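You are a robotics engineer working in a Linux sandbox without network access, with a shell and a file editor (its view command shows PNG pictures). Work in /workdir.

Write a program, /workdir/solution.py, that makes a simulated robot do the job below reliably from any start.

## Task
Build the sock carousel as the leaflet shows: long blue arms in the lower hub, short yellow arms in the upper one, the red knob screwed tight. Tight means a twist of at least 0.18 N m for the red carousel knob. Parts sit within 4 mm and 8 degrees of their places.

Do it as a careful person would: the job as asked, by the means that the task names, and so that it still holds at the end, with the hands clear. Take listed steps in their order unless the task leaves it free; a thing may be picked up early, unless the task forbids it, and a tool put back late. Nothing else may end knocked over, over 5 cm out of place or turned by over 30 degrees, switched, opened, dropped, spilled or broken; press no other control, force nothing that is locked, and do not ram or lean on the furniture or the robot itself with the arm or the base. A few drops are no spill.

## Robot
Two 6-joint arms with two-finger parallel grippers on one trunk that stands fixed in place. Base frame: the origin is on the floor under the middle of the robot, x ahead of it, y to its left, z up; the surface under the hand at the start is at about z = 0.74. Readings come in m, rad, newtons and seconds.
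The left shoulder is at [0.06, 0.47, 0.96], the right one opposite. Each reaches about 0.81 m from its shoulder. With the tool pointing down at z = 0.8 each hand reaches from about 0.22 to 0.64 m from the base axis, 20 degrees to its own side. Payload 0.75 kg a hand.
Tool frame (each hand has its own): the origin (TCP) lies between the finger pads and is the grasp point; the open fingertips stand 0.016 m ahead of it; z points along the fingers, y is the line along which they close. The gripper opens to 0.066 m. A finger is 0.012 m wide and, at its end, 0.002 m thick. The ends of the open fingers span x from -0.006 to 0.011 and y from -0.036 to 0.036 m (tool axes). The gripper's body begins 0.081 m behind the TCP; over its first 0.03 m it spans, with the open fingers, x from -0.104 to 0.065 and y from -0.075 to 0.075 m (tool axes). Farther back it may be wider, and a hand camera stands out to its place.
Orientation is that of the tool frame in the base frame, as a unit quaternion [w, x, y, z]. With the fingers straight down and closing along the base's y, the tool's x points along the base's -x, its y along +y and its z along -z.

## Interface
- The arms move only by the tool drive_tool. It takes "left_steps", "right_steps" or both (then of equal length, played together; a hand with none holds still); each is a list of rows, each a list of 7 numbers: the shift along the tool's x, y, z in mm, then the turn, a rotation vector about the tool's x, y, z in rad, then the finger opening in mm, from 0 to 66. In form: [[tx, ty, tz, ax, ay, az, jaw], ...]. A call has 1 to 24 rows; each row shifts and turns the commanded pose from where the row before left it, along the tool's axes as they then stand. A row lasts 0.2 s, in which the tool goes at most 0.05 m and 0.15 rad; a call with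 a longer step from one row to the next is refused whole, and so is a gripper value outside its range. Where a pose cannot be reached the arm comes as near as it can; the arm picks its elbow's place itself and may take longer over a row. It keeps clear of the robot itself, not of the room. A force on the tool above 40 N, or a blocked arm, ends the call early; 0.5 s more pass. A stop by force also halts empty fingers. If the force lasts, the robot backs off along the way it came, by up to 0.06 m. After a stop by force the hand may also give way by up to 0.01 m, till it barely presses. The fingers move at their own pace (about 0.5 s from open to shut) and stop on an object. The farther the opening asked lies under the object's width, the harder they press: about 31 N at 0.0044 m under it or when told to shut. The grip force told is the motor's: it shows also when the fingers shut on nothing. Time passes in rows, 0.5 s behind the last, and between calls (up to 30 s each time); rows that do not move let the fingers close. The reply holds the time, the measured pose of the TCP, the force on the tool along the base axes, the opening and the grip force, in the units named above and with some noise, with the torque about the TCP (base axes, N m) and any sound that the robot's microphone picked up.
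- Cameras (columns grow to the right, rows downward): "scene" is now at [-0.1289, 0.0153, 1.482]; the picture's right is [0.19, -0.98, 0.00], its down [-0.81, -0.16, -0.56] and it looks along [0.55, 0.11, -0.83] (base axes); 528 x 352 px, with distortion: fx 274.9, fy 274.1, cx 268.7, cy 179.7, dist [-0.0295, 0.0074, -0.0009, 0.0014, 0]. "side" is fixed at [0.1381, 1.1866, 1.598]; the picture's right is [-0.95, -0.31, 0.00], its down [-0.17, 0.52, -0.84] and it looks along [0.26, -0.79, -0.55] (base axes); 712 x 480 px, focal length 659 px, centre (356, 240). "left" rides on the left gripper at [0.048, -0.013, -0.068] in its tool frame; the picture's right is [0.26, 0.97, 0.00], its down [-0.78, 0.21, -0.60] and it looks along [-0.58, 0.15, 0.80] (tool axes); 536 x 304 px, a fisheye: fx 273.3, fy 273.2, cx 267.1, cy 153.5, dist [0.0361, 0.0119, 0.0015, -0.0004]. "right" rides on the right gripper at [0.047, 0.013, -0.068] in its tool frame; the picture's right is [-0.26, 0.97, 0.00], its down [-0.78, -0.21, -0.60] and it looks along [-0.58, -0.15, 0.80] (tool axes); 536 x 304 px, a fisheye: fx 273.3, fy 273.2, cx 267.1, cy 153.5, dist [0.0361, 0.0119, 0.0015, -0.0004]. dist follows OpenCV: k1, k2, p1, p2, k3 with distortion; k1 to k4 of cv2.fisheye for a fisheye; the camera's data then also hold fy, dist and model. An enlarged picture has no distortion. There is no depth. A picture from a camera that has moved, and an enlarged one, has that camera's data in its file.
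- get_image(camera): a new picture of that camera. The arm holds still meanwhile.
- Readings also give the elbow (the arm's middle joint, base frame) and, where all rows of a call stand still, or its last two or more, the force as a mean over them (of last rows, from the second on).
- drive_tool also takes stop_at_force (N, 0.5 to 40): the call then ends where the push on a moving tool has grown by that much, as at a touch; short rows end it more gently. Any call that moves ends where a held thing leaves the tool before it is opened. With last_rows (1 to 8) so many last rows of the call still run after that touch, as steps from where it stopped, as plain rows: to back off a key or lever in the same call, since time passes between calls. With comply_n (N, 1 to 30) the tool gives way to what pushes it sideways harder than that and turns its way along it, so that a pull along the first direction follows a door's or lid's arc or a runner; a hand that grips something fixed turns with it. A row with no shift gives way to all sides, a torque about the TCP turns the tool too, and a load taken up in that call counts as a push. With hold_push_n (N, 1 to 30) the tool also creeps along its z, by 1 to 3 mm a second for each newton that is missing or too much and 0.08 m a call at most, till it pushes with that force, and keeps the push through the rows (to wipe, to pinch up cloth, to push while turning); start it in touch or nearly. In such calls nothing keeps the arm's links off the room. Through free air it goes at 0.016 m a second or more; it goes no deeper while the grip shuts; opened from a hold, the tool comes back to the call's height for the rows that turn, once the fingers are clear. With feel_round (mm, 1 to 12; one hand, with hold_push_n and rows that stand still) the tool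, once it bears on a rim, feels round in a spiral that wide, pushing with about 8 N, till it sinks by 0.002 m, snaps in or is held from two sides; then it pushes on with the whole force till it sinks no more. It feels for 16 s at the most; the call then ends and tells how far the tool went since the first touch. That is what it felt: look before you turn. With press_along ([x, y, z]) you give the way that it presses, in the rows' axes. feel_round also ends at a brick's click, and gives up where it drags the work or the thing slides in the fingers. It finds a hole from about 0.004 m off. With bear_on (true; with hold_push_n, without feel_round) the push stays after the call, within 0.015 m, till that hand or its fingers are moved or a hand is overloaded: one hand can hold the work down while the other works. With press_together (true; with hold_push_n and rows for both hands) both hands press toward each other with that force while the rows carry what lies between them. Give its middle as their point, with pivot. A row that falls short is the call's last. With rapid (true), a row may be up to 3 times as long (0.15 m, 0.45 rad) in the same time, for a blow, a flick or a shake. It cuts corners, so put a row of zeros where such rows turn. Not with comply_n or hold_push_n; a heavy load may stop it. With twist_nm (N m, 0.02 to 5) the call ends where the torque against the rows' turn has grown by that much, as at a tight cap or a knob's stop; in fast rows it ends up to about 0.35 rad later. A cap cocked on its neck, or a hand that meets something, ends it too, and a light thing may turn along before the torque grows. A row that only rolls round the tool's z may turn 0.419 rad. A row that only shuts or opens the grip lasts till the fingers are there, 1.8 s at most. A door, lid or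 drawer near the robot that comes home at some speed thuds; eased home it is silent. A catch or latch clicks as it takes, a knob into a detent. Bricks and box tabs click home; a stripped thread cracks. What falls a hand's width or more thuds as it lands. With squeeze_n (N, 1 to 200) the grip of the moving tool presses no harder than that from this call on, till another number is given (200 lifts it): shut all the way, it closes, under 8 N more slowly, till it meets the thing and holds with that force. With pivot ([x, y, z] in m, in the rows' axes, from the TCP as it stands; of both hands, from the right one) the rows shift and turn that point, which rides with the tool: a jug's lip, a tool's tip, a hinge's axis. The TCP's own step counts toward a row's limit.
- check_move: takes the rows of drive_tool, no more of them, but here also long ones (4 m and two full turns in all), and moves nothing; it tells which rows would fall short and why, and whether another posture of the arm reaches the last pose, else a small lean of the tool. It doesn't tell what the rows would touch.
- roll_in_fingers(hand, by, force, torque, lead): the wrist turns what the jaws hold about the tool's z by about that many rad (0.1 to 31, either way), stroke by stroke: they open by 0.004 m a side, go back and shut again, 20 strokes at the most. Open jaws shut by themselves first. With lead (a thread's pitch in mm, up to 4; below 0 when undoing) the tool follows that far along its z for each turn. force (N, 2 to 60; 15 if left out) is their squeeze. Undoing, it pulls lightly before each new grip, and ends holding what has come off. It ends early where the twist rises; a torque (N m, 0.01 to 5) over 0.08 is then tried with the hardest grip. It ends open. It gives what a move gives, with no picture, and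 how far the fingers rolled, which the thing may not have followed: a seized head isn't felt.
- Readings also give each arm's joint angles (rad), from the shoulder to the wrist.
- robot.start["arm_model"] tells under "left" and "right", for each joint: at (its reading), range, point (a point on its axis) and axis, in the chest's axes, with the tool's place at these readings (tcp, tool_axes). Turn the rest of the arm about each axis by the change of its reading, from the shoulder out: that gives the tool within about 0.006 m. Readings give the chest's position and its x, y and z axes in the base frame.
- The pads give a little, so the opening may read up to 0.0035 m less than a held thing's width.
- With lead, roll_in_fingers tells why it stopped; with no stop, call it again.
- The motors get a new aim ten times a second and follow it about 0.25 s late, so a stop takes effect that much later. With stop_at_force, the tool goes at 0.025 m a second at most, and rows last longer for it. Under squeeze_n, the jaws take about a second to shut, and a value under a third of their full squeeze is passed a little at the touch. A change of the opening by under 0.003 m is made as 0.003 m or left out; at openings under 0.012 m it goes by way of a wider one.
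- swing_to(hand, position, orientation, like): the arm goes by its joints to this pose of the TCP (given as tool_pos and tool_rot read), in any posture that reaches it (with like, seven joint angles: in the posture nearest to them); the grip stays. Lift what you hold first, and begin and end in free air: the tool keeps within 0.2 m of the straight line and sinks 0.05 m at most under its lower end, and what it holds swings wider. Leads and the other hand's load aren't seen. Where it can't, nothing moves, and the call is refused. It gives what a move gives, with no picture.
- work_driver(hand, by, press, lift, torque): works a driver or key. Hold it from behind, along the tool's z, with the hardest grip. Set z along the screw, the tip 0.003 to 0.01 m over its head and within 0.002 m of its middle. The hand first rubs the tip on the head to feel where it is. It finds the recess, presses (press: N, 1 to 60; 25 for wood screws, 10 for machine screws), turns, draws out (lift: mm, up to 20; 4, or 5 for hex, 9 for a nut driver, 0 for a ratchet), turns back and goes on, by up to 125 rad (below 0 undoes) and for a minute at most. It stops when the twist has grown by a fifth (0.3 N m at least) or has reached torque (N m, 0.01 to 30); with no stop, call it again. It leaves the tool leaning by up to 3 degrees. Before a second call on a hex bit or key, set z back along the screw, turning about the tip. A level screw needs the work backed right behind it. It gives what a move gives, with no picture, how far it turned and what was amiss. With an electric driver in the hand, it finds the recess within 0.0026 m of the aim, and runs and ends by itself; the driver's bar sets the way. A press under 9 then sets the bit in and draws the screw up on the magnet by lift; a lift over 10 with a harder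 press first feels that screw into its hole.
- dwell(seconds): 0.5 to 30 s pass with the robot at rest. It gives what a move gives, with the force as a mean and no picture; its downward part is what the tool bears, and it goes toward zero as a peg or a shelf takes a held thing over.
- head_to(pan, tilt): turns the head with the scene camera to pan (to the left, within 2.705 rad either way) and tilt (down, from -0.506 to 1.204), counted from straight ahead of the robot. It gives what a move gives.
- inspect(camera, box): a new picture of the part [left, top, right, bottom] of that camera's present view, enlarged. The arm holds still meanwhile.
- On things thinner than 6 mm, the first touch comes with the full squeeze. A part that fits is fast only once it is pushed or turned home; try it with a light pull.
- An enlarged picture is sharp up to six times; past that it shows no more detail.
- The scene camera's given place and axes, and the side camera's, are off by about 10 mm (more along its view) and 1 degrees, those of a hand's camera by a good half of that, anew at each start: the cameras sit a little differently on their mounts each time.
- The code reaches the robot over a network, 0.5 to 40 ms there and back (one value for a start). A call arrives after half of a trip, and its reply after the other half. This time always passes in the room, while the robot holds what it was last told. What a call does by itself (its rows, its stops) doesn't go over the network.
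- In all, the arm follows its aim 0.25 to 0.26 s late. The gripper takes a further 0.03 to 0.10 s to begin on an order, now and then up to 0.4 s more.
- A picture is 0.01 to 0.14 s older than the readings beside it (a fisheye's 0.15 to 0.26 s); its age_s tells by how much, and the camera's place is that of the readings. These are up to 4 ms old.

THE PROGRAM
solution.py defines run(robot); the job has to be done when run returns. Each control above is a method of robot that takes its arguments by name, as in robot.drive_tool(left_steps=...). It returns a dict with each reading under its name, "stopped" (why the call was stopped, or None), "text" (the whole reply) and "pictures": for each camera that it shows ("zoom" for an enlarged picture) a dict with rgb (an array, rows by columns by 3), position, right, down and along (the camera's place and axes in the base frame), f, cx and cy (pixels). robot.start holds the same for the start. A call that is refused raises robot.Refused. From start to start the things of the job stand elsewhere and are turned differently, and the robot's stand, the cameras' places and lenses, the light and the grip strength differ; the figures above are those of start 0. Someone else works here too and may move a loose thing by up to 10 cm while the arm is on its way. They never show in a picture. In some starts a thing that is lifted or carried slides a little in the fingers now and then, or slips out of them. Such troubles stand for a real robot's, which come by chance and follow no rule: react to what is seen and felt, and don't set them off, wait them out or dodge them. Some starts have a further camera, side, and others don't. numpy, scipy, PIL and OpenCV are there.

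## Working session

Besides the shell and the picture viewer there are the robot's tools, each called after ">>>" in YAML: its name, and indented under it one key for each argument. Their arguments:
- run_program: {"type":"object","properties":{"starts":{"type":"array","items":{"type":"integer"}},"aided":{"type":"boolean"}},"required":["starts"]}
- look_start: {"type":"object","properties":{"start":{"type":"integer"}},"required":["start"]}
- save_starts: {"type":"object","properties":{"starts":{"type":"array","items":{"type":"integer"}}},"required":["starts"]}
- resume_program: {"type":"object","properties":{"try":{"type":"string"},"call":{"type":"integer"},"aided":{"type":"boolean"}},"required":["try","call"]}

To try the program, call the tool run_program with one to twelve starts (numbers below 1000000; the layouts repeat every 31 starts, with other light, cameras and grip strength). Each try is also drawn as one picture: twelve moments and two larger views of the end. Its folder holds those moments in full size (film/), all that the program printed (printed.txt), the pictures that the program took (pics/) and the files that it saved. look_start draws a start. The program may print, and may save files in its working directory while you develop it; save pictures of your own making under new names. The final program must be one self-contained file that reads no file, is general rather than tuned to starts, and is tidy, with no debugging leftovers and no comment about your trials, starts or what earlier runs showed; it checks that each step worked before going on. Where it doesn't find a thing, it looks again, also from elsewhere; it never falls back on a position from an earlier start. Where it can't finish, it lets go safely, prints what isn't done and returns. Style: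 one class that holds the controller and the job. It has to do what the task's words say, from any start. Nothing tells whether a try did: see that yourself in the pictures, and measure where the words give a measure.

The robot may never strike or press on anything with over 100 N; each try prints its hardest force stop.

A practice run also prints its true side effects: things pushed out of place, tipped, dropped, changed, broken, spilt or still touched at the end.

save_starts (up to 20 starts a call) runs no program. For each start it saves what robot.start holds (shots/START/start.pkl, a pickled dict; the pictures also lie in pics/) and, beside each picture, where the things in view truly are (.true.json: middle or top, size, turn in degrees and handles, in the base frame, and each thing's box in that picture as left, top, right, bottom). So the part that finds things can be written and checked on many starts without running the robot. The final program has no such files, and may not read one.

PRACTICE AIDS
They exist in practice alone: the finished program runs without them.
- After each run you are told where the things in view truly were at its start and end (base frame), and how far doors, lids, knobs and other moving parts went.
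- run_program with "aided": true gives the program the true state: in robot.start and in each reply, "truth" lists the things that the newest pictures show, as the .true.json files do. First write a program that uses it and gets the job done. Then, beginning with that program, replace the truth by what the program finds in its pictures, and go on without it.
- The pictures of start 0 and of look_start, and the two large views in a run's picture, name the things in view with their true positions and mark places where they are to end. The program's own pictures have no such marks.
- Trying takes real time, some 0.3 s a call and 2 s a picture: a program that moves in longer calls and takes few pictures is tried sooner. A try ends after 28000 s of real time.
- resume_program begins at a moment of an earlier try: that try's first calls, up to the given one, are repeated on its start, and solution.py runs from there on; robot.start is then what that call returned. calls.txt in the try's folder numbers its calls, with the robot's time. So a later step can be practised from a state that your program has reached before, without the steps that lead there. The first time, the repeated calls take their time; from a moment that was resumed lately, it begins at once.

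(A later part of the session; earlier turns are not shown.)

```bash
cd /workdir && cat src/40_motion.py src/50_looking.py src/55_calibrating.py
```

```text
class CarouselBuilder:
    """Finds the parts, calibrates both arms on them, and builds the carousel."""

    def __init__(self, robot):
        self.robot, self.troubles = robot, (RuntimeError, robot.Refused)
        self.hands = self.left, self.right = [self.new_hand(name) for name in ("left", "right")]
        self.things, self.boards, self.sightings, self.lost = [], [], [], []
        self.front, self.eye, self.foot, self.site = np.array([300.0, 0, TABLE]), None, None, None
        self.random, self.daring, self.sag = np.random.default_rng(0), 0, 0
        self.note(robot.start)

    def new_hand(self, name):
        start = self.robot.start
        hand = hand_from(start["arm_model"][name], np.array(start["chest position"]))
        hand.name, hand.side = name, np.sign(hand.shoulder[1])
        hand.mount = hand.nominal = inv(tool_reading(start, name)) @ camera_pose(start["pictures"][name])
        hand.offset, hand.band, hand.slack = np.zeros(6), np.zeros((2, 6)), np.zeros(6)
        hand.aim = hand.held = hand.grip = hand.grasp = hand.exit = None
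        hand.jaw, hand.span = 66.0, 0
        return hand

    # ------------------------------------------------------------------------ moving

    def note(self, reply):
        """Takes over the readings of a reply."""
        self.reply, self.rested = reply, False
        for hand in self.hands:
            joints = hand.zero + hand.sign * np.degrees(reply[hand.name + "_joint angles"])[hand.moving]
            hand.read = joints + joint_step(hand, joints, gap(forward(hand, joints), tool_reading(reply, hand.name)), 2)
            hand.width = reply[hand.name + "_width"] * 1000
            self.update(hand)

    def check(self, reply):
        """Takes over the reply to a move, and raises if the move was cut short or a part slipped out."""
        self.note(reply)
        for hand in self.hands:
            if hand.held and hand.width < hand.span - 4:
                thing, hand.held = hand.held, None
                self.miss(thing, "slipped out of the fingers")
        if reply["stopped"] or " short" in reply["text"]:
            raise RuntimeError(reply["stopped"] or "a move fell short")

    def miss(self, thing, why):
        self.things.remove(thing)
        self.lost.append(thing)
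        raise RuntimeError("the %s %s" % (thing.name, why))

    def update(self, hand):
        hand.q = hand.read + hand.offset
        hand.pose = forward(hand, hand.q)
        if hand.held:
            hand.held.pose = hand.pose @ hand.grip

    def rest(self):
        if not self.rested:
            self.check(self.robot.dwell(seconds=0.5))
            self.rested = True

    def lead(self, hand, q, way):
        """The command that brings the joints to q against sag and friction when they move the given ways."""
        low, high = friction_band(hand, q) + hand.band
        return q - hand.offset + (low + high) / 2 + way * (high - low) / 2

    def learn(self, hand, moved):
        """Learns the friction from where the joints that moved freely came to rest."""
        for joint in np.flatnonzero(np.abs(moved) > 0.05):
            way = np.sign(moved[joint])
            miss = np.clip((hand.aim - self.lead(hand, hand.q, way))[joint], -0.4, 0.4)
            hand.band[:, joint] += miss * np.array([0.3, 0.15])[::-int(way)]

    def swing(self, hand, q):
        """One move along a straight line in joint space."""
        way = np.clip((q - hand.q) / 0.3, -1, 1)
        aim = np.clip(self.lead(hand, q, way), hand.low, hand.high)
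        pose, like = forward(hand, aim), np.zeros(7)
        like[hand.moving] = np.radians((aim - hand.zero) * hand.sign)
        self.check(self.robot.swing_to(
            hand=hand.name, position=(pose[:3, 3] / 1000).tolist(), like=like.tolist(),
            orientation=np.roll(Rotation.from_matrix(pose[:3, :3]).as_quat(), 1).tolist()))
        hand.aim, hand.slack = aim, way * self.play(hand)

    def drive(self, hand, aims):
        """Plays commanded joint angles as rows."""
        rows, pose = [], forward(hand, hand.aim)
        for aim in aims:
            first, goal = pose, forward(hand, aim)
            step = gap(first, goal)
            count = int(max(norm(step[:3]) / 45, norm(step[3:]) / 0.14)) + 1
            for k in range(1, count + 1):
                following = between(first, goal, k / count)
                rows.append([*gap(pose, following).tolist(), float(hand.jaw)])
                pose = following
        for k in range(0, len(rows), 24):
            self.check(self.robot.drive_tool(**{hand.name + "_steps": rows[k:k + 24]}))
        hand.aim = aims[-1]

    def follow(self, hand, path, free=True):
        """Moves through joint angles, a row for each."""
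        before = hand.q
        ways = np.clip(np.diff([before, *path], axis=0) * len(path) / 0.2, -1, 1)
        self.drive(hand, [self.lead(hand, q, way) for q, way in zip([before, *path], [ways[0], *ways])])
        hand.slack = ways[-1] * self.play(hand)
        if free:
            self.learn(hand, (hand.q - before) * (ways[-1] == np.sign(hand.q - before)))

    def play(self, hand):
        """Half the width of the band in which each joint sticks."""
        low, high = friction_band(hand, hand.q) + hand.band
        return np.maximum(high - low, 0.1) / 2

    def shift(self, hand, vector, pitch=4.0):
        """Shifts the command without turning it, which the arm follows more finely than a turn."""
        command, before = forward(hand, hand.aim), hand.q
        options = postures(hand, at(*vector) @ command)
        if not options:
            raise RuntimeError("a shift is out of reach")
        count = min(int(norm(vector) / pitch) + 1, 24)
        row = [*(command[:3, :3].T @ vector / count).tolist(), 0, 0, 0, float(hand.jaw)]
        self.check(self.robot.drive_tool(**{hand.name + "_steps": [row] * count}))
        aim = min(options, key=lambda option: np.abs(option - hand.aim).max())
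        moved, play = hand.q - before, self.play(hand)
        hand.slack = np.clip(hand.slack + aim - hand.aim - moved, -play, play)
        along = (np.abs(moved) > 0.08) & (moved * (aim - hand.aim) > 0)
        hand.slack[along], hand.aim = (np.sign(moved) * play)[along], aim

    def creep(self, hand, point, target, pitch=4.0):
        """Shifts the command so that a point of the tool's frame gets to a target, taking up the joints' play."""
        motion, play = jacobian(hand, hand.q), self.play(hand)
        effect = hand.pose[:3, :3] @ (adjoint(at(*point)) @ motion)[:3]
        rates = np.transpose([joint_step(hand, hand.q, np.r_[axis, 0, 0, 0]) for axis in hand.pose[:3, :3]])
        vector = error = target - carry(hand.pose, point)
        for _ in range(80):
            taken = hand.slack + rates @ vector
            vector = vector + 0.4 * (error - effect @ (taken - np.clip(taken, -play, play)))
        self.shift(hand, vector, pitch)
        return target - carry(hand.pose, point)

    def line(self, hand, q, goal, pitch):
        """Joint angles along the straight line from a posture to a tool pose, or None."""
        first, path = forward(hand, q), []
        step = gap(first, goal)
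        count = int(max(norm(step[:3]), norm(step[3:]) * 150) / pitch) + 1
        for k in range(1, count + 1):
            options = postures(hand, between(first, goal, k / count))
            q, last = min(options, key=lambda option: np.abs(option - q).max(), default=q + 360), q
            if np.abs(q - last).max() > 4 + pitch or (q < hand.low + 1).any() or (q > hand.high - 1).any():
                return None
            path.append(q)
        return path

    def glide(self, hand, goal, pitch=12, free=True):
        """Moves the tool straight to a pose, a pitch in mm for each row."""
        path = self.line(hand, hand.q, goal, pitch)
        if path is None:
            raise RuntimeError("a straight move is out of reach")
        self.follow(hand, path, free)

    def set_jaw(self, hand, opening, squeeze=200):
        hand.jaw = opening
        self.note(self.robot.drive_tool(**{hand.name + "_steps": [[0, 0, 0, 0, 0, 0, float(opening)]] * 2},
                                        squeeze_n=squeeze))

    def open(self, hand):
        if min(hand.jaw, hand.width + 2) < 66:
            self.set_jaw(hand, 66)

    # ------------------------------------------------------------------------ keeping clear

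    def obstacles(self, hand, but=(), other=None):
        """Points on all that a hand could meet, with the other hand in a posture or where it is."""
        clouds = [carry(thing.pose, thing.shape.points) for thing in self.things + self.boards
                  if thing is not hand.held and thing not in but]
        return np.vstack([*clouds, LEAFLET_ROOM + self.front, self.arm_points(self.other(hand), other)])

    def arm_points(self, hand, q=None):
        _, elbow, _, tool = links(hand, hand.q if q is None else q)
        return np.vstack([carry(tool, hand_points(opening(hand))), carry(elbow, FOREARM_POINTS)])

    def other(self, hand):
        return self.right if hand is self.left else self.left

    def floor(self, points):
        """The height of the table, a board or the robot's stand under points, less the sag at the last close look."""
        level = np.where(points[:, 0] < STAND_FRONT, STAND_TOP, TABLE)
        for board in self.boards:
            over = (np.abs(carry(inv(board.pose), points)[:, :2]) < board.shape.half).all(1)
            level[over] = TABLE + BOARD_TOP
        return level + self.sag

    def clearance(self, hand, q, cloud, jaw, load=None, limit=60.0):
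        """The least room that the arm, its hand and what it carries have in a posture."""
        _, elbow, wrist, tool = links(hand, q)
        bodies = hand_bodies(jaw, load)
        room = room_round(bodies, carry(inv(tool), cloud), limit)
        corners = np.vstack([carry(tool @ pose, piece.corners) - pad * UP for pose, piece, pad in bodies]
                            + [wrist[:3, 3] - WRIST_RADIUS * UP])
        along = carry(inv(elbow), cloud)
        along[:, 2] -= np.clip(along[:, 2], 0, hand.fore)
        return min(room, (corners[:, 2] - self.floor(corners)).min(), norm(along, axis=1).min() - WRIST_RADIUS)

    def room(self, hand, q, cloud):
        """The clearance of a hand as it is, with what it holds."""
        return self.clearance(hand, q, cloud, opening(hand), hand.held and Record(shape=hand.held.shape, grip=hand.grip))

    def passable(self, hand, a, b, cloud, margin):
        """Whether the line in joint space keeps a margin, which may be less near its ends."""
        poses = [forward(hand, a + (b - a) * share) for share in np.linspace(0, 1, 5)]
        length = sum(norm(gap(p, q) * (1, 1, 1, 130, 130, 130)) for p, q in zip(poses, poses[1:])) + 1
        first, last, done = self.room(hand, a, cloud), self.room(hand, b, cloud), 8
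        while done < length:
            spare = self.room(hand, a + (b - a) * done / length, cloud) - min(
                margin, first - 3 + 0.15 * done, last - 3 + 0.15 * (length - done))
            if spare < 0:
                return False
            done += 10 + spare
        return last > 0

    def shifted(self, hand, q, shifts):
        """The postures next to one in which the tool is shifted, as far as there are any."""
        found = []
        for shift in shifts:
            options = postures(hand, at(*shift) @ forward(hand, q))
            options = [option for option in options if (option > hand.low + 3).all() and (option < hand.high - 3).all()]
            found += sorted(options, key=lambda option: np.abs(option - q).max())[:1]
        return found

    def ways_out(self, hand, q, cloud):
        """Postures above and behind one, and beside it where there is most room."""
        pose = forward(hand, q)
        home = unit((hand.shoulder - pose[:3, 3]) * (1, 1, 0))
        shifts = [rise * UP + back * home for rise, back in ((60, 0), (130, 30), (60, 90), (220, 90))]
        found = self.shifted(hand, q, [*shifts, 10 * UP - 70 * pose[:3, 2]])
        if self.room(hand, q, cloud) < 25:
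            aside = max(self.shifted(hand, q, ring(40, 15, 12)), default=q, key=lambda via: self.room(hand, (q + via) / 2, cloud))
            found += [aside, *self.shifted(hand, aside, shifts[1:])]
        return found

    def route(self, hand, goal, margin=25, scatter=0):
        """Postures through which the hand gets to a goal in free air, or None."""
        cloud = self.obstacles(hand)
        if self.passable(hand, hand.q, goal, cloud, margin):
            return [goal]
        park = self.park_posture(hand)
        vias = [via for q in (hand.q, goal, (hand.q + goal) / 2) for via in self.ways_out(hand, q, cloud)]
        vias += [via for q in (hand.q, goal) for via in self.shifted(hand, q, self.random.normal(15 * UP, 45, (scatter, 3)))]
        vias += [park, np.r_[park[:5], hand.q[5]], np.r_[park[:5], goal[5]]]
        nodes = [hand.q, goal, *(via for via in vias if self.room(hand, via, cloud) > margin)]
        pace = np.array([1, 1, 1, 0.5, 0.5, 0.3])
        costs = np.array([[np.abs((a - b) * pace).max() + 15 for b in nodes] for a in nodes])
        costs[0, 1], checked = np.inf, set()
        while True:
            lengths, previous = dijkstra(costs, indices=0, return_predecessors=True)
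            if np.isinf(lengths[1]):
                return None
            way = [1]
            while way[0]:
                way.insert(0, previous[way[0]])
            for i, j in zip(way, way[1:]):
                if (i, j) not in checked and not self.passable(hand, nodes[i], nodes[j], cloud, margin):
                    costs[i, j] = np.inf
                    break
                checked.add((i, j))
            else:
                return [nodes[i] for i in way[1:]]

    def travel(self, hand, goal, polite=True):
        """Goes to a posture through free air; the other hand makes way if it has to and is empty."""
        other = self.other(hand)
        polite = polite and not other.held and np.abs(other.q - self.park_posture(other)).max() > 5
        crowded = polite and self.room(hand, goal, self.arm_points(other)) < 24
        way = None if crowded else self.route(hand, goal)
        if way is None and polite:
            self.park(other)
        way = way or self.route(hand, goal) or self.route(hand, goal, 10) or self.route(hand, goal, 10, 20)
        if way is None:
            raise RuntimeError("no free way for the %s hand" % hand.name)
        for goal in way:
            self.leg(hand, goal)

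    def leg(self, hand, goal):
        """Follows a line in joint space, in halves where the robot would not take it in one swing."""
        places = np.array([forward(hand, q)[:3, 3] for q in np.linspace(hand.q, goal, 9)])
        bulge = norm(places - np.linspace(places[0], places[-1], 9), axis=1).max()
        if bulge < 130 and places[:, 2].min() > min(places[0, 2], places[-1, 2]) - 30:
            try:
                return self.swing(hand, goal)
            except self.robot.Refused:
                if np.abs(goal - hand.q).max() < 15:
                    raise
        self.leg(hand, (hand.q + goal) / 2)
        self.leg(hand, goal)

    def park_posture(self, hand):
        return inverse(hand, at(300, hand.shoulder[1] + 60 * hand.side, 1030) @ rz(15 * hand.side) @ ry(170))

    def park(self, hand):
        if np.abs(hand.q - self.park_posture(hand)).max() > 3:
            self.travel(hand, self.park_posture(hand), False)

    # ------------------------------------------------------------------------ looking

    def screens(self, *hands):
        """The robot's hands and forearms, which hide things from the cameras."""
        found = []
        for hand in hands or self.hands:
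            found += [(pose, piece, None) for pose, piece in zip(finger_poses(hand.pose, hand.width), FINGERS)]
            found += [(hand.pose, piece, None) for piece in HAND_BODY[:3]]
            found.append((links(hand, hand.q)[1], FOREARM, None))
        return found

    def enlarged(self, camera, spots, most):
        lens = self.robot.start["pictures"][camera]
        boxes = boxes_over(spots * lens["f"] + (lens["cx"], lens["cy"]), np.array(lens["rgb"].shape[1::-1]), most,
                           1.5 if camera == "scene" else 1)
        self.rest()
        return stitched([self.robot.inspect(camera=camera, box=box)["pictures"]["zoom"] for box in boxes])

    def snap(self, hand, points, margin=12, most=300):
        """An enlarged picture from a hand's camera that holds the points."""
        self.rest()
        pose = hand.pose @ hand.mount
        local = (carry(inv(pose), points)[:, None] + ring(margin, 0, 8)).reshape(-1, 3)
        aside = norm(local[:, :2], axis=1, keepdims=True)
        spots = local[:, :2] / aside * np.minimum(np.arctan2(aside, local[:, 2:]), 0.9)
        shot = shot_from(self.enlarged(hand.name, spots, most), pose)
        shot.hand, shot.read, shot.screens, shot.points = hand, hand.read, self.screens(), points
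        return shot

    def overview(self, points, margin=15):
        """An enlarged picture from the scene camera that holds the points."""
        local = (carry(inv(self.eye), points)[:, None] + ring(margin, 0, 8)).reshape(-1, 3)
        shot = shot_from(self.enlarged("scene", local[:, :2] / local[:, 2:], 85), self.eye)
        shot.screens, shot.doubt = self.screens(), (1.0, 0.05)
        return shot

    def viewpoint(self, hand, points, span, bearing, rise, roll=None, extra=np.zeros((0, 3)), screens=(), unlike=()):
        """A free posture from which the hand's camera sees points from about a bearing and an elevation."""
        cloud, target = np.vstack([self.obstacles(hand), extra]), (points.min(0) + points.max(0)) / 2
        sight, options = unit(hand.mount[:3, :3] @ (0, -0.17, 1)), []
        held = swing_onto(sight, UP) @ at(*-hand.mount[:3, 3])
        for turn, tilt, far in itertools.product(range(-80, 81, 20), (0, -12, 12, -25), (1, 1.3)):
            view = at(*target) @ rz(bearing + turn) @ ry(-90 - min(rise + tilt, 90)) @ at(z=-span * far)
            cost = abs(turn) * np.cos(np.radians(rise)) + abs(tilt) + 40 * (far - 1)
            cost += sum(4 * max(55 - angle(view[:3, 2], target - shot.pose[:3, 3]), 0) for shot in unlike)
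            for spin in range(-180, 180, 24):
                q = inverse(hand, view @ rz(spin) @ held, 8)
                if q is not None:
                    effort = np.abs(q - hand.q).max() / 6 if roll is None else abs(q[5] - roll)
                    options.append((cost + effort + abs(q[3]) / 6, q))
        best, least = None, np.inf
        for cost, q in sorted(options, key=lambda option: option[0]):
            if cost > least:
                break
            cost += 150 * self.hidden(hand, q, points, screens)
            if cost < least and self.room(hand, q, cloud) > 25:
                best, least = q, cost
        return best

    def hidden(self, hand, q, points, screens=()):
        """The share of points that a hand's camera would not see from a posture."""
        tool = forward(hand, q)
        camera = tool @ hand.mount
        fingers = [(pose, piece, None) for pose, piece in zip(finger_poses(tool, hand.jaw - 4), FINGERS)]
        local = carry(inv(camera), points)
        return (covered(camera[:3, 3], points, [*fingers, *screens]) | (np.abs(local[:, 1]) > 0.55 * local[:, 2])).mean()

    def look(self, hand, points, span, bearing, rise, margin=12, most=300, **options):
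        """Takes a hand's camera to see points; gives its picture, or None where it cannot get to."""
        q = self.viewpoint(hand, points, span, bearing, rise, **options)
        if q is None:
            return None
        self.travel(hand, q)
        return self.snap(hand, points, margin, most)

    def locate(self, thing, shot, span, turns=(0,), doubt=(8, 6)):
        """Searches a thing within a span of where it is expected, and fits it to a picture."""
        thing.pose = best_move(thing, [shot], grid(span, 2.5), turns)
        fit([thing], [spread(*doubt, placed(thing.pose, 0))], [Record(**vars(shot))], (20, 14, 10, 6, 4, 3, 2))
        return thing.match

    # ------------------------------------------------------------------------ calibrating

    def camera(self, hand, read):
        return forward(hand, read + hand.offset) @ hand.mount

    def record(self, thing, shot):
        """Keeps where one picture shows a thing, as seen from the camera."""
        seen = Record(shape=thing.shape, pose=thing.pose)
        still = Record(**{**vars(shot), "doubt": (0.01, 0.001)})
        covariance = fit([seen], [spread(10, 10)], [still], (3, 2))
        if seen.match > 0.6:
            covariance += spread(0.2, 0.1, inv(shot.pose) @ seen.pose)
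            self.sightings.append(Record(hand=shot.hand, read=shot.read, relative=inv(still.pose) @ seen.pose,
                                         weight=inv(np.linalg.cholesky(covariance)), place=thing.place))

    def calibrate(self):
        """Finds the joint offsets and camera mounts with which all sightings of each thing agree."""
        places = list({id(sighting.place): sighting.place for sighting in self.sightings}.values())
        first = {id(body): 12 * k for k, body in enumerate(self.hands)}
        first.update({id(place): 24 + 6 * k for k, place in enumerate(places)})
        doubts = [np.diag([0.6, 0.6, 0.6, 2, 2, 2]) ** 2, spread(7, 0.6)] * 2 + [spread(100, 30)] * len(places)
        stiffness = 1 / np.diag(block_diag(*doubts))
        for tolerance in 1e5, 1e3, 100, 30, 30:
            normal, pull = np.diag(stiffness), np.zeros(len(stiffness))
            pull[:24] = stiffness[:24] * np.concatenate([np.r_[-hand.offset, gap(hand.mount, hand.nominal)]
                                                         for hand in self.hands])
            for place in places:
                if place.flat:
                    index = first[id(place)] + np.array([2, 3, 4])
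                    weights = np.array([2, 0.002, 0.002]) ** -2.0
                    normal[index, index] += weights
                    pull[index] += weights * (TABLE - place.pose[2, 3], -place.pose[2, 1], place.pose[2, 0])
            for sighting in self.sightings:
                hand, relative = sighting.hand, sighting.relative
                miss = sighting.weight @ gap(self.camera(hand, sighting.read) @ relative, sighting.place.pose)
                slopes = sighting.weight @ np.c_[adjoint(hand.mount @ relative) @ jacobian(hand, sighting.read + hand.offset),
                                                 adjoint(relative), -np.eye(6)]
                index = np.r_[first[id(hand)] + np.arange(12), first[id(sighting.place)] + np.arange(6)]
                sighting.miss, trust = norm(miss), 1 / (1 + miss @ miss / tolerance)
                normal[np.ix_(index, index)] += trust * slopes.T @ slopes
                pull[index] += trust * slopes.T @ miss
            steps = np.linalg.solve(normal, pull).reshape(-1, 6)
            for hand, offset, mount in zip(self.hands, steps[0:4:2], steps[1:4:2]):
                hand.offset, hand.mount = hand.offset + offset, nudge(hand.mount, mount)
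                self.update(hand)
            for place, step in zip(places, steps[4:]):
                place.pose = nudge(place.pose, step)

    def calibrate_on(self, hand, hub):
        """Looks at a hub from all round, and calibrates the hand after each look."""
        home = heading(hand.shoulder - hub.pose[:3, 3])
        hub.place, turns, misses = Record(pose=hub.pose, flat=False), range(0, 72, 9), 0
        for turn, rise, roll in (0, 70, 0), (0, 80, -110), (50, 45, 0), (0, 35, 0), (-50, 45, 0), (0, 80, 110):
            shot = self.look(hand, carry(hub.pose, hub.shape.key), 130, home + turn, rise, 15 + 3 * len(turns), roll=roll)
            seen = Record(shape=hub.shape, pose=hub.pose, place=hub.place)
            if shot and self.locate(seen, shot, 40, turns) > 0.7:
                if len(turns) > 1:
                    hub.place.pose, turns = seen.pose, (0,)
                self.record(seen, shot)
                self.calibrate()
                hub.pose = hub.place.pose
            elif shot:
                misses += 1
                if misses > 1:
                    raise RuntimeError("the %s is no longer in its place" % hub.name)
```

```bash
cd /workdir && cat src/60_finding.py src/90_job.py
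```

```text
    # ------------------------------------------------------------------------ finding

    def seat_on_floor(self, thing, eye):
        """Slides a thing along the line of sight till it rests on the table, a board or a rack."""
        for _ in range(2):
            points = carry(thing.pose, thing.shape.points)
            drop = (points[:, 2] - self.floor(points)).min()
            if thing.shape.kind == "arm" and thing.pose[2, 2] > 0.9 and any(self.on_rack(thing, board) for board in self.boards):
                drop = thing.pose[2, 3] - TABLE - RAIL_TOP
            ray = points.mean(0) - eye
            thing.pose = at(*-ray * drop / ray[2]) @ thing.pose

    def on_rack(self, arm, board):
        x, y, _ = carry(inv(board.pose) @ arm.pose, [(0, 0, 0), (arm.shape.end, 0, 0)]).T
        return x.min() < 21 and x.max() > 63 and abs(y.mean()) < 100

    def search(self, name, shots, region):
        """The pose in which a thing that is not yet known fits the pictures best."""
        model, known = SHAPES[name], screens_of(self.things + self.boards)
        masks, found = [unexplained(shot, self.things) for shot in shots], []
        views = [Record(**{**vars(shot), "screens": shot.screens + known}) for shot in shots]
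        shifts = np.vstack([grid(9, 3) + (0, 0, z) for z in ((-4, 0, 4) if len(shots) > 1 else (0,))])
        doubts = [spread((8, 8, 2), (0.2, 0.2, 3))] if model.kind in ("board", "foot") else [spread(5, 0.7), spread(5, 8)]
        groups = [slice(None)] + [slice(k, k + 1) for k in range(len(shots)) if len(shots) > 1]
        for group, sign in itertools.product(groups, signs(model)):
            for blob in blobs(shots[group], masks[group], sign, region, sign.count):
                trials = [Record(name=name, shape=model, pose=blob @ pose, fitted=False, task=None, arms={}, proud=0)
                          for pose in sign.poses]
                for trial in trials:
                    if len(shots[group]) == 1 and model.kind != "board":
                        self.seat_on_floor(trial, shots[group][0].pose[:3, 3])
                    scores = slide(trial, views, shifts, 2.5)
                    trial.pose, trial.score = at(*shifts[scores.argmax()]) @ trial.pose, scores.max()
                for trial, doubt in itertools.product(sorted(trials, key=lambda trial: -trial.score)[:4], doubts):
                    found.append(Record(**vars(trial)))
                    found[-1].merit = merit(found[-1], doubt, views, masks) * sign.trust
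                best = max(found, key=lambda trial: trial.merit)
                if best.match > 0.7:
                    break
            if best.match > 0.7:
                break
        best = right_way_round(best, views)
        for shot in shots:
            shot.layers.clear()
        return best

    def area(self, side):
        """Where on the table the things of a side (1 is left, 0 the middle) may be."""
        x, y = PLAN[..., 0] - self.front[0], PLAN[..., 1] - self.front[1]
        return (x > 0) & (x < np.where(np.abs(y) < 290, 400, 440)) & (np.abs(y - 290 * side) < (290 if side else 200))

    def first_look(self):
        """Finds everything roughly with the scene camera."""
        self.things, self.boards, self.sightings = [], [], []
        self.note(self.robot.head_to(pan=self.daring * self.random.normal() / 200, tilt=0.87))
        self.rest()
        self.eye = camera_pose(self.robot.get_image(camera="scene")["pictures"]["scene"])
        shot = self.overview(TABLE_VIEW)
        self.boards = [self.search(hand.name + " board", [shot], self.area(hand.side)) for hand in self.hands]
        self.find_table_edge(shot)
        self.foot = self.search("foot", [shot], self.area(0))
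        self.things = [self.foot]
        for hand in self.hands:
            for name in PARTS[hand.name]:
                self.things.append(self.search(name, [shot], self.area(hand.side)))
        return shot

    def find_table_edge(self, shot):
        middle = np.mean([board.pose[:3, 3] for board in self.boards], 0)
        view = plan_view([shot], [unexplained(shot, [])], "white", TABLE)
        profile = np.median(view[:, np.abs(PLAN[0, :, 1] - middle[1]) < 420], 1)
        rises = np.flatnonzero((profile[3:] - profile[:-3] > 0.07) & (PLAN[3:, 0, 0] < middle[0] - 165))
        self.front = np.array([PLAN[rises[-1] + 1, 0, 0] if len(rises) else middle[0] - 190, middle[1], TABLE])

    def calibrate_all(self, shot):
        """Calibrates both hands on the hubs and the foot, then the scene camera on the same things."""
        foot, marks = self.foot, [self.foot, self.thing("blue hub"), self.thing("yellow hub")]
        rough, key = [mark.pose[:3, 3] for mark in marks], self.foot.shape.key
        foot.place = Record(pose=foot.pose, flat=True)
        for hand, hub in zip(self.hands, marks[1:]):
            self.calibrate_on(hand, hub)
            for points, span, rise in (key[key[:, 2] < 60], 230, 50), (key[key[:, 2] > 150], 150, 30):
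                view = self.look(hand, carry(foot.pose, points), span, heading(hand.shoulder - foot.pose[:3, 3]), rise, 30)
                if view and self.locate(foot, view, 35, doubt=(8, 0.5)) > 0.5:
                    self.record(foot, view)
            self.calibrate()
            foot.pose = foot.place.pose
            self.park(hand)
        for mark in marks:
            mark.pose = mark.place.pose
        shot.pose, shot.doubt = at(*np.mean([mark.pose[:3, 3] for mark in marks] - np.array(rough), 0)) @ shot.pose, (15, 1.5)
        fit(marks, [spread(0.3, 0.1)] * 3, [shot], (20, 14, 10, 6, 4, 3, 2))
        if min(mark.match for mark in marks) < 0.5 - self.daring / 50:
            raise RuntimeError("the hands' cameras and the scene camera disagree")
        self.eye = shot.pose
        self.find_table_edge(shot)

    def thing(self, name):
        return next(thing for thing in self.things if thing.name == name)

    def loose(self, hand):
        return [thing for thing in self.things if thing.name in PARTS[hand.name] and not thing.fitted]

    def survey(self, hand):
        """Finds the board and the loose parts of a hand's side in pictures from three places."""
        board, loose = self.boards[self.hands.index(hand)], self.loose(hand)
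        points = np.vstack([carry(board.pose, board.shape.solids[0].corners)]
                           + [carry(thing.pose, thing.shape.key[:6]) for thing in loose if thing.match > 0.6])
        shots = [self.overview(points, 60)]
        shots += [self.look(hand, points, 300, bearing * hand.side, rise, 40, 170) for bearing, rise in ((180, 85), (90, 50))]
        self.interpret(hand, [shot for shot in shots if shot])
        return shots

    def interpret(self, hand, shots):
        board, loose = self.boards[self.hands.index(hand)], self.loose(hand)
        self.things = [thing for thing in self.things if thing not in loose]
        self.boards.remove(board)
        board = self.search(board.name, shots, self.area(hand.side))
        self.boards.insert(self.hands.index(hand), board)
        shots[0].doubt, flat = (5, 0.1), spread(5, (0.5, 0.5, 3))
        fit([board], [flat], shots, (10, 7, 5, 3, 2))
        shots[0].doubt = (1, 0.05)
        for thing in loose:
            self.things.append(self.search(thing.name, shots, self.area(hand.side)))
        good = [thing for thing in self.loose(hand) if thing.match > 0.5]
        fit([board, *good], [flat] + [spread(3, 3)] * len(good), shots, (5, 3, 2, 2))

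    def examine(self, thing):
        """Finds a loose part afresh in two close pictures; False if it is no longer there."""
        middle, points = carry(thing.pose, thing.shape.middle), carry(thing.pose, thing.shape.key)
        hand = self.nearest_first(thing)[0]
        home, span = heading(hand.shoulder - middle), 110 + 1.2 * thing.shape.radius
        side = home + wrap(heading(thing.pose[:3, 0]) + 90 - home, 180) if thing.shape.kind == "arm" else home
        screens = screens_of([other for other in self.things + self.boards if other is not thing])
        self.open(hand)
        shots = [self.look(hand, points, span, bearing + self.daring * self.random.normal(), rise, 25, screens=screens)
                 for bearing, rise in ((side, 42), (home, 88))]
        shots = [shot for shot in shots if shot]
        self.things.remove(thing)
        self.sag = 0
        found = self.search(thing.name, shots, norm(PLAN[..., :2] - middle[:2], axis=2) < 30) if shots else None
        self.things.append(thing)
        thing.match = found.match if found else 0
        if thing.match > 0.55:
            thing.pose = found.pose
            self.rest_floor(thing)
        return thing.match > 0.55

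    def rest_floor(self, thing):
        """Lowers the floor to a thing that is seen a little below it."""
        self.sag, points = 0, carry(thing.pose, thing.shape.points)
        self.sag = np.clip((points[:, 2] - self.floor(points)).min(), -5, 0)

    def views_of_table(self):
        """Sets of pictures that together show the whole table, with the region that each is good for."""
        yield [self.overview(TABLE_VIEW)], self.area(1) | self.area(0) | self.area(-1)
        for hand, y in (self.left, 330), (self.right, -330), (self.left, 110), (self.right, -110):
            middle = self.front + (170, y, 0)
            points = block((-150, 150), (-130, 130), (0,)) + middle
            shots = [self.look(hand, points, 300, bearing * hand.side, rise, 40, 170) for bearing, rise in ((180, 85), (90, 50))]
            self.park(hand)
            if any(shots):
                yield list(filter(None, shots)), (np.abs(PLAN - middle)[..., :2] < 190).all(-1) & (PLAN[..., 0] > self.front[0])

    def found_on_table(self, thing):
        """Looks all over the table for a lost part."""
        for hand in self.hands:
            self.park(hand)
        for shots, region in self.views_of_table():
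            found = self.search(thing.name, shots, region)
            if found.match > 0.5:
                thing.pose = found.pose
                self.things.append(thing)
                there = self.examine(thing)
                self.things.remove(thing)
                if there:
                    return True
        return False

    def find_again(self, thing):
        """Looks for a lost part in the place it was being fitted to, then all over the table, then there again."""
        if not (thing.task and self.confirm(thing)):
            if self.found_on_table(thing):
                thing.task = None
            elif not (thing.task and self.confirm(thing)):
                raise RuntimeError("the %s is nowhere to be seen" % thing.name)
        self.lost.remove(thing)
        self.things.append(thing)
        if thing.fitted:
            self.restack(self.foot)

    # ------------------------------------------------------------------------ the job

    def empty_hands(self):
        """Gets both hands empty, open and parked."""
        self.sag = 0
        for hand in self.hands:
            self.swing(hand, hand.q)
        for hand in self.hands:
            shared = hand.held and hand.held in (self.foot, self.other(hand).held)
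            if shared or not hand.held and self.room(hand, hand.q, self.obstacles(hand)) < 10:
                self.let_go(hand)
        for hand in self.hands:
            if hand.held:
                if hand.held.task:
                    self.lift_clear(hand)
                hand.held.task = None
                self.put_down(hand)
        for hand in self.hands:
            self.park(hand)
            self.open(hand)

    def recover(self):
        """Tidies up after a setback, and finds what was lost or has moved."""
        self.empty_hands()
        if self.foot and self.foot.fitted:
            self.find_foot(7)
            for hub in self.stack():
                if hub.arms:
                    self.find_turn(self.left, hub)
        while self.lost:
            self.find_again(self.lost[0])

    def persist(self, step, *arguments):
        """Does a step; after a setback it tidies up and tries again, each time with more varied choices."""
        for attempt in range(ATTEMPTS):
            self.daring = 5 * attempt
            try:
                if attempt:
                    self.recover()
                return step(*arguments)
            except self.troubles as trouble:
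                print("Setback: %s." % trouble)
        raise RuntimeError("too many setbacks")

    def prepare(self):
        for hand in self.hands:
            self.swing(hand, hand.q)
        for hand in self.hands:
            self.park(hand)
        self.calibrate_all(self.first_look())
        for hand in self.hands:
            self.survey(hand)
            self.park(hand)
        self.foot.fitted = True

    def steps(self):
        """The job's steps in the leaflet's order: what each is called, its method and its arguments."""
        yield "finding the parts", self.prepare
        yield "making room", self.make_room
        yield "setting the foot", self.slide_foot
        for name in "post", "blue hub", "spool", "yellow hub":
            yield "the " + name, self.add_round, name
            for count in range(1, 6) if name.endswith("hub") else ():
                yield "arm %d of the %s" % (count, name), self.add_arm, name, count
        yield "the cover", self.add_round, "cover"
        yield "lining the arms up", self.line_up
        yield "screwing the knob on", self.run_knob_down
        yield "tightening the knob", self.tighten_knob

    def stand_clear(self):
        """Sets down what the hands hold, and takes them away."""
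        for attempt in range(3):
            self.daring = 10 * attempt
            try:
                return self.empty_hands()
            except self.troubles as trouble:
                print("Setback: %s." % trouble)

    def build(self):
        steps = list(self.steps())
        try:
            while steps:
                self.persist(*steps[0][1:])
                steps.pop(0)
        except self.troubles:
            print("Not done: %s." % ", ".join(step[0] for step in steps))
        self.stand_clear()


def run(robot):
    CarouselBuilder(robot).build()
```

```bash
cd /workdir && cat src/70_handling.py
```

```text
    # ------------------------------------------------------------------------ taking and leaving

    def fine(self, hand, pose):
        """The posture for a tool pose if the arm can be guided finely in it; an empty hand plans with a reserve."""
        reserve = 0 if hand.held else 3
        q = inverse(hand, pose, 4 + reserve)
        return q if q is not None and abs(q[4]) > 12 + reserve and q[2] > 21 + 2 * reserve else None

    def sweep(self, hand, q, goal, cloud, jaw):
        """The least room along a straight move, and the posture at its end."""
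        path = self.line(hand, q, goal, 10)
        if path is None:
            return -np.inf, q
        return min(self.clearance(hand, step, cloud, jaw, None, 8) for step in path), path[-1]

    def reach_for(self, hand, thing, grasp, cloud):
        """How to get to a grasp and lift the thing: the room there is, the opening and the posture before it."""
        tool = thing.pose @ grasp.tool
        q = inverse(hand, tool, 6)
        if q is None or self.clearance(hand, q, cloud, grasp.width + 5, None, 8) < 0.3:
            return None
        own = carry(thing.pose, thing.shape.points)
        both = np.vstack([cloud, own])
        for jaw in sorted({min(66, grasp.width + spare) for spare in (20, 13)}, reverse=True):
            room = min(self.clearance(hand, q, cloud, gape, None, 8) for gape in (jaw, grasp.width + 5, grasp.width))
            if room < 0.3 or self.clearance(hand, q, own, jaw, None, 8) < 0.5:
                continue
            if self.sweep(hand, q, at(z=45) @ tool, cloud, grasp.width)[0] < 0.3:
                return None
            for back in at(z=42) @ tool, tool @ at(z=-50), at(z=35) @ tool @ at(z=-30), tool @ at(z=-75):
                way, above = self.sweep(hand, q, back, both, jaw)
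                if way > 0.3 and self.clearance(hand, above, both, jaw, None, 8) > 6:
                    return Record(hand=hand, grasp=grasp, room=room, jaw=jaw, above=above, q=q)
        return None

    def choose_grasp(self, hand, thing, later):
        """The best way to take a thing, given what each grasp will cost later; None if there is none."""
        other, choice = self.other(hand), grasps(thing.name)
        cloud = self.obstacles(hand, [thing], other.q if other.held else self.park_posture(other))
        tools = thing.pose @ np.array([grasp.tool for grasp in choice])
        ends = (tools @ np.c_[LOW_CORNERS, np.ones(len(LOW_CORNERS))].T).transpose(0, 2, 1)[..., :3].reshape(-1, 3)
        clear = (ends[:, 2] > self.floor(ends)).reshape(len(choice), -1).all(1)
        options = []
        for k in np.flatnonzero(clear & (norm(tools[:, :3, 3] - hand.shoulder, axis=1) < 800)):
            q = inverse(hand, tools[k], 6)
            if q is not None:
                cost = choice[k].cost + later(hand, choice[k]) + strain(q) / 2
                options.append((cost + self.daring * self.random.random(), choice[k]))
        best, least = None, np.inf
        for cost, grasp in sorted(options, key=lambda option: option[0]):
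            if cost >= least:
                break
            plan = self.reach_for(hand, thing, grasp, cloud)
            if plan and cost + 60 / (plan.room + 1) - 60 / 9 < least:
                best, least = plan, cost + 60 / (plan.room + 1) - 60 / 9
                best.cost = least
        return best

    def approach(self, hand, tool, via):
        """Brings the empty hand from a place before a pose to it; gives how far it stays off."""
        tip = np.array([0.0, 0, 10])
        back = unit(via - tool[:3, 3])
        self.glide(hand, at(*back * 22) @ tool)
        for rest in 17, 8, 0:
            miss = self.creep(hand, tip, carry(tool, tip) + back * rest)
            for _ in range(1 if rest else 3):
                if norm(miss) > 1.5:
                    miss = self.creep(hand, tip, carry(tool, tip) + back * (rest - 1))
            if norm(miss) > 5:
                break
        return norm(carry(tool, tip) - carry(hand.pose, tip))

    def glance(self, hand, thing):
        """Looks whether a thing is still where the hand is about to take it, and refines its pose."""
        shot = self.snap(hand, carry(thing.pose, thing.shape.key))
        shot.screens += screens_of([other for other in self.things + self.boards if other is not thing])
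        shot.doubt, seen = (0.2, 0.05), Record(shape=thing.shape, pose=thing.pose)
        if self.locate(seen, shot, 8, doubt=((2, 2, 0.03), (0.03, 0.03, 1))) > 0.5 and norm((seen.pose - thing.pose)[:3, 3]) < 7:
            self.set_pose(thing, seen.pose)
        elif seen.score < -8 and self.daring < 10:
            raise RuntimeError("the %s is no longer in its place" % thing.name)

    def set_pose(self, thing, pose):
        thing.pose = pose
        for hand in self.hands:
            if hand.held is thing:
                hand.grip = inv(hand.pose) @ pose

    def take(self, thing, plan, squeeze=200):
        """Closes a hand on a thing."""
        hand = plan.hand
        self.set_jaw(hand, max(plan.jaw, 40))
        self.travel(hand, plan.above)
        self.glance(hand, thing)
        hand.jaw = plan.jaw
        tool = thing.pose @ plan.grasp.tool
        if self.approach(hand, tool, tool[:3, 3] + (forward(hand, plan.above) - forward(hand, plan.q))[:3, 3]) < 4:
            self.set_jaw(hand, 0, squeeze)
            if abs(hand.width - plan.grasp.width + 1.2) < 3:
                hand.held, hand.grip = thing, gripped(inv(hand.pose) @ thing.pose, plan.grasp)
                hand.span, hand.grasp = hand.width, plan.grasp
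                return
            self.set_jaw(hand, plan.jaw)
        self.glide(hand, forward(hand, plan.above))
        raise RuntimeError("the %s was missed" % thing.name)

    def pivots(self, hand):
        """The poses that a held thing takes if it turns between the pads, and the doubt that the pads leave."""
        grip = gripped(hand.grip, hand.grasp)
        pads = at(2, 0, 8)
        poses = [hand.pose @ pads @ ry(turn) @ inv(pads) @ grip for turn in (0, -3, 3, -6, 6, -10, 10, -15, 15, -21, 21)]
        return poses, spread((2, 0.03, 2), (0.1, 3, 0.1), inv(pads) @ grip)

    def refit(self, hand, thing, tilt):
        """Measures a round part that is between the fingers, with the doubt about its tilt in degrees."""
        shot = self.snap(hand, carry(thing.pose, thing.shape.key))
        shot.doubt, seen = (0.05, 0.02), Record(shape=thing.shape, pose=thing.pose)
        fit([seen], [spread(2, tilt)], [shot], (24, 18, 12, 8, 5, 3, 2))
        if seen.match > 0.5:
            self.set_pose(thing, seen.pose)

    def measure_grip(self, hand):
        """Looks how a round part lies in the fingers; an arm shows too little of itself for that."""
        if hand.held.shape.kind != "arm":
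            self.refit(hand, hand.held, 2)

    def relax(self, hand):
        """Takes the strain out of an arm whose hand is held by something."""
        self.shift(hand, forward(hand, self.lead(hand, hand.q, 0))[:3, 3] - forward(hand, hand.aim)[:3, 3])

    def let_go(self, hand, spare=11):
        """Opens the hand and takes it away."""
        hand.held = None
        self.set_jaw(hand, min(66, hand.width + spare))
        self.withdraw(hand)

    def withdraw(self, hand):
        """Takes the open hand away from a thing by the way that has most room."""
        cloud, tool = self.obstacles(hand), hand.pose
        level = unit(tool[:3, 2] * (1, 1, 0))
        goals = [tool @ at(z=-50), at(z=45) @ tool, at(z=25) @ tool @ at(z=-35), at(*(15 * UP - 50 * level)) @ tool,
                 tool @ at(z=-25), at(z=25) @ tool]
        ways = [self.sweep(hand, hand.q, goal, cloud, hand.jaw) for goal in goals]
        rooms = [min(room, 5) + self.clearance(hand, end, cloud, 0, None, 15) / 5 - 0.1 * k for k, (room, end) in enumerate(ways)]
        self.glide(hand, goals[int(np.argmax(rooms))])

    def free_spots(self, hand, thing):
        """Poses in which a thing would rest freely on the table or a board, the best first."""
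        spots = block(self.front[0] + np.arange(50, 330, 20), np.arange(-540, 541, 20), (0,))
        reach = norm((spots - hand.shoulder)[:, :2], axis=1)
        merits = np.minimum(self.off_way(spots), 280) + np.minimum(spots[:, 0] - self.front[0], 110) / 2 - np.abs(reach - 400) / 4
        spots, merits = spots[reach < 600], merits[reach < 600]
        taken = self.obstacles(hand, other=self.park_posture(self.other(hand)))
        tree, found = cKDTree(taken[(taken[:, 2] > TABLE + BOARD_TOP + 7) & (taken[:, 2] < TABLE + 250), :2]), []
        for roll, bearing in itertools.product((0, 90, -90, 180), range(0, 360, 30)):
            rest = rz(bearing) @ rx(roll) @ at(*-thing.shape.middle)
            if (rest @ inv(hand.grip))[2, 2] < 0.05:
                points = (spots[:, None] + carry(rest, thing.shape.key[::3]) * (1.1, 1.1, 1)).reshape(-1, 3)
                room = tree.query(points[:, :2], distance_upper_bound=45)[0].reshape(len(spots), -1).min(1)
                levels = (self.floor(points) + 100 * (points[:, 0] < self.front[0] + 25)).reshape(len(spots), -1)
                rest = at(z=-carry(rest, thing.shape.corners)[:, 2].min()) @ rest
                found += [(merits[k] + min(room[k], 45) - 200 * (roll != 0), at(*spots[k, :2], levels[k, 0]) @ rest)
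                          for k in np.flatnonzero((room > 10) & (np.ptp(levels, axis=1) == 0))]
        return [pose for _, pose in sorted(found, key=lambda option: -option[0])]

    def put_down(self, hand):
        """Sets what a hand holds on a free spot."""
        thing, cloud = hand.held, self.obstacles(hand, other=self.park_posture(self.other(hand)))
        for pose in self.free_spots(hand, thing)[::1 + self.daring // 5]:
            q = self.fine(hand, pose @ inv(hand.grip))
            if q is not None and strain(q) < 20 + self.daring and self.clearance(hand, q, cloud, hand.width, None, 8) > 0.5:
                room, above = self.sweep(hand, q, at(z=50) @ forward(hand, q), cloud, min(66, hand.width + 11))
                if room > 2:
                    self.travel(hand, above)
                    self.glide(hand, at(z=12) @ forward(hand, q))
                    self.sink(hand, thing.shape.middle, [5, 4, 3, 3], False)
                    self.relax(hand)
                    return self.let_go(hand)
        raise RuntimeError("no place to put the %s down" % thing.name)

    # ------------------------------------------------------------------------ fetching

    def takeovers(self, grip, width, wanted):
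        """Those of the wanted grasps, with their costs, that leave room for a hand which holds the thing."""
        points = carry(inv(grip), hand_points(min(66, width + 11)))
        return ((cost, grasp) for cost, grasp in wanted
                if room_round(hand_bodies(min(66, grasp.width + 20)), carry(grasp.grip, points), 12) > 10)

    def wanted(self, hand, thing, later):
        """The plain grasps that suit what a hand is to do later, the best first."""
        costs = [(later(hand, grasp), grasp) for grasp in grasps(thing.name) if not grasp.cost]
        return sorted((option for option in costs if option[0] < np.inf), key=lambda option: option[0])

    def nearest_first(self, thing):
        return sorted(self.hands, key=lambda hand: norm(hand.shoulder - carry(thing.pose, thing.shape.middle)))

    def plan_take(self, thing, later=lambda hand, grasp: 0):
        """How the nearer hand, or else the other one, takes a thing; None if neither can."""
        return next(filter(None, (self.choose_grasp(hand, thing, later) for hand in self.nearest_first(thing))), None)

    def plan_fetch(self, thing, later):
        """Which hand takes a thing and how, and which one has it in the end and how; None if there is no way."""
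        plan = self.plan_take(thing, later)
        if plan:
            return Record(**vars(plan), last=plan.hand, final=plan.grasp)
        wanted = functools.cache(lambda hand: self.wanted(self.other(hand), thing, later))
        found = {}

        def takeover(hand, grasp):
            if (hand, grasp.style) not in found:
                found[hand, grasp.style] = next(self.takeovers(grasp.grip, grasp.width, wanted(hand)[:150]), (np.inf, None))
            return found[hand, grasp.style]

        plan = self.plan_take(thing, lambda hand, grasp: takeover(hand, grasp)[0])
        return plan and Record(**vars(plan), last=self.other(plan.hand), final=takeover(plan.hand, plan.grasp)[1])

    def pick_up(self, thing, plan):
        if plan is None:
            raise RuntimeError("the %s cannot be taken" % thing.name)
        self.take(thing, plan)
        self.glide(plan.hand, at(z=45) @ plan.hand.pose, free=False)
        self.sag = 0
        self.measure_grip(plan.hand)
        return plan.hand

    def fetch(self, thing, later, first=lambda plan: None):
        """Picks a loose part up, after what its plan needs first; gives the hand that then holds it as later suits."""
        for _ in range(2):
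            self.examine_or_miss(thing)
            plan = self.plan_fetch(thing, later)
            if plan:
                first(plan)
                self.pick_up(thing, plan)
                if plan.last is not plan.hand:
                    self.hand_over(plan.hand, plan.last, later)
                return plan.last
            self.put_down(self.pick_up(thing, self.plan_take(thing)))
        raise RuntimeError("the %s cannot be taken the right way" % thing.name)

    def examine_or_miss(self, thing):
        if not self.examine(thing):
            self.miss(thing, "is not where it was")

    def meeting(self, giver, taker, later):
        """The posture in which a hand best offers its part to the other one."""
        thing, options = giver.held, []
        wanted = list(itertools.islice(self.takeovers(giver.grip, giver.width, self.wanted(taker, thing, later)), 10))
        places = block(self.front[0] + np.array([70, 140]), (-150, -60, 60, 170), (930, 1040))
        for place, bearing, lean, roll in itertools.product(places, (-15, 20, 55, 90), (35, 65, 95), range(0, 360, 30)):
            tool = at(*place) @ rz(-bearing * giver.side) @ ry(180 - lean) @ rz(roll)
            q = inverse(giver, tool, 10)
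            for cost, grasp in wanted if q is not None else ():
                other = self.fine(taker, tool @ giver.grip @ grasp.tool)
                if other is not None:
                    options.append((cost + strain(other) + strain(q) / 2 + place[2] / 20, q, grasp))
        own = self.obstacles(giver, other=self.park_posture(taker))
        for _, q, grasp in sorted(options, key=lambda option: option[0]):
            if self.room(giver, q, own) > 30:
                offered = Record(shape=thing.shape, pose=forward(giver, q) @ giver.grip)
                plan = self.reach_for(taker, offered, grasp, self.obstacles(taker, [thing], q))
                if plan and plan.room > 7.5:
                    return q
        raise RuntimeError("the %s cannot be handed over" % thing.name)

    def hand_over(self, giver, taker, later):
        thing = giver.held
        self.travel(giver, self.meeting(giver, taker, later))
        self.measure_grip(giver)
        shot = self.look(taker, carry(thing.pose, thing.shape.key), 190, heading(taker.shoulder - thing.pose[:3, 3]), 25, 20,
                         screens=self.screens(giver))
        seen = Record(shape=thing.shape, pose=thing.pose)
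        if shot:
            poses, doubt = self.pivots(giver)
            believed, shot.doubt = shot.pose, (2, 0.1)
            register([seen], [[pose] for pose in poses], [shot])
            fit([seen], [doubt], [shot], (10, 7, 5, 3, 2))
            if seen.match > 0.5:
                self.set_pose(thing, believed @ inv(shot.pose) @ seen.pose)
        plan = self.choose_grasp(taker, thing, lambda hand, grasp: later(hand, grasp) + 10 * grasp.cost)
        if plan is None:
            raise RuntimeError("the %s cannot be taken over" % thing.name)
        self.take(thing, plan)
        self.let_go(giver, 16)
        self.measure_grip(taker)
        self.park(giver)
```

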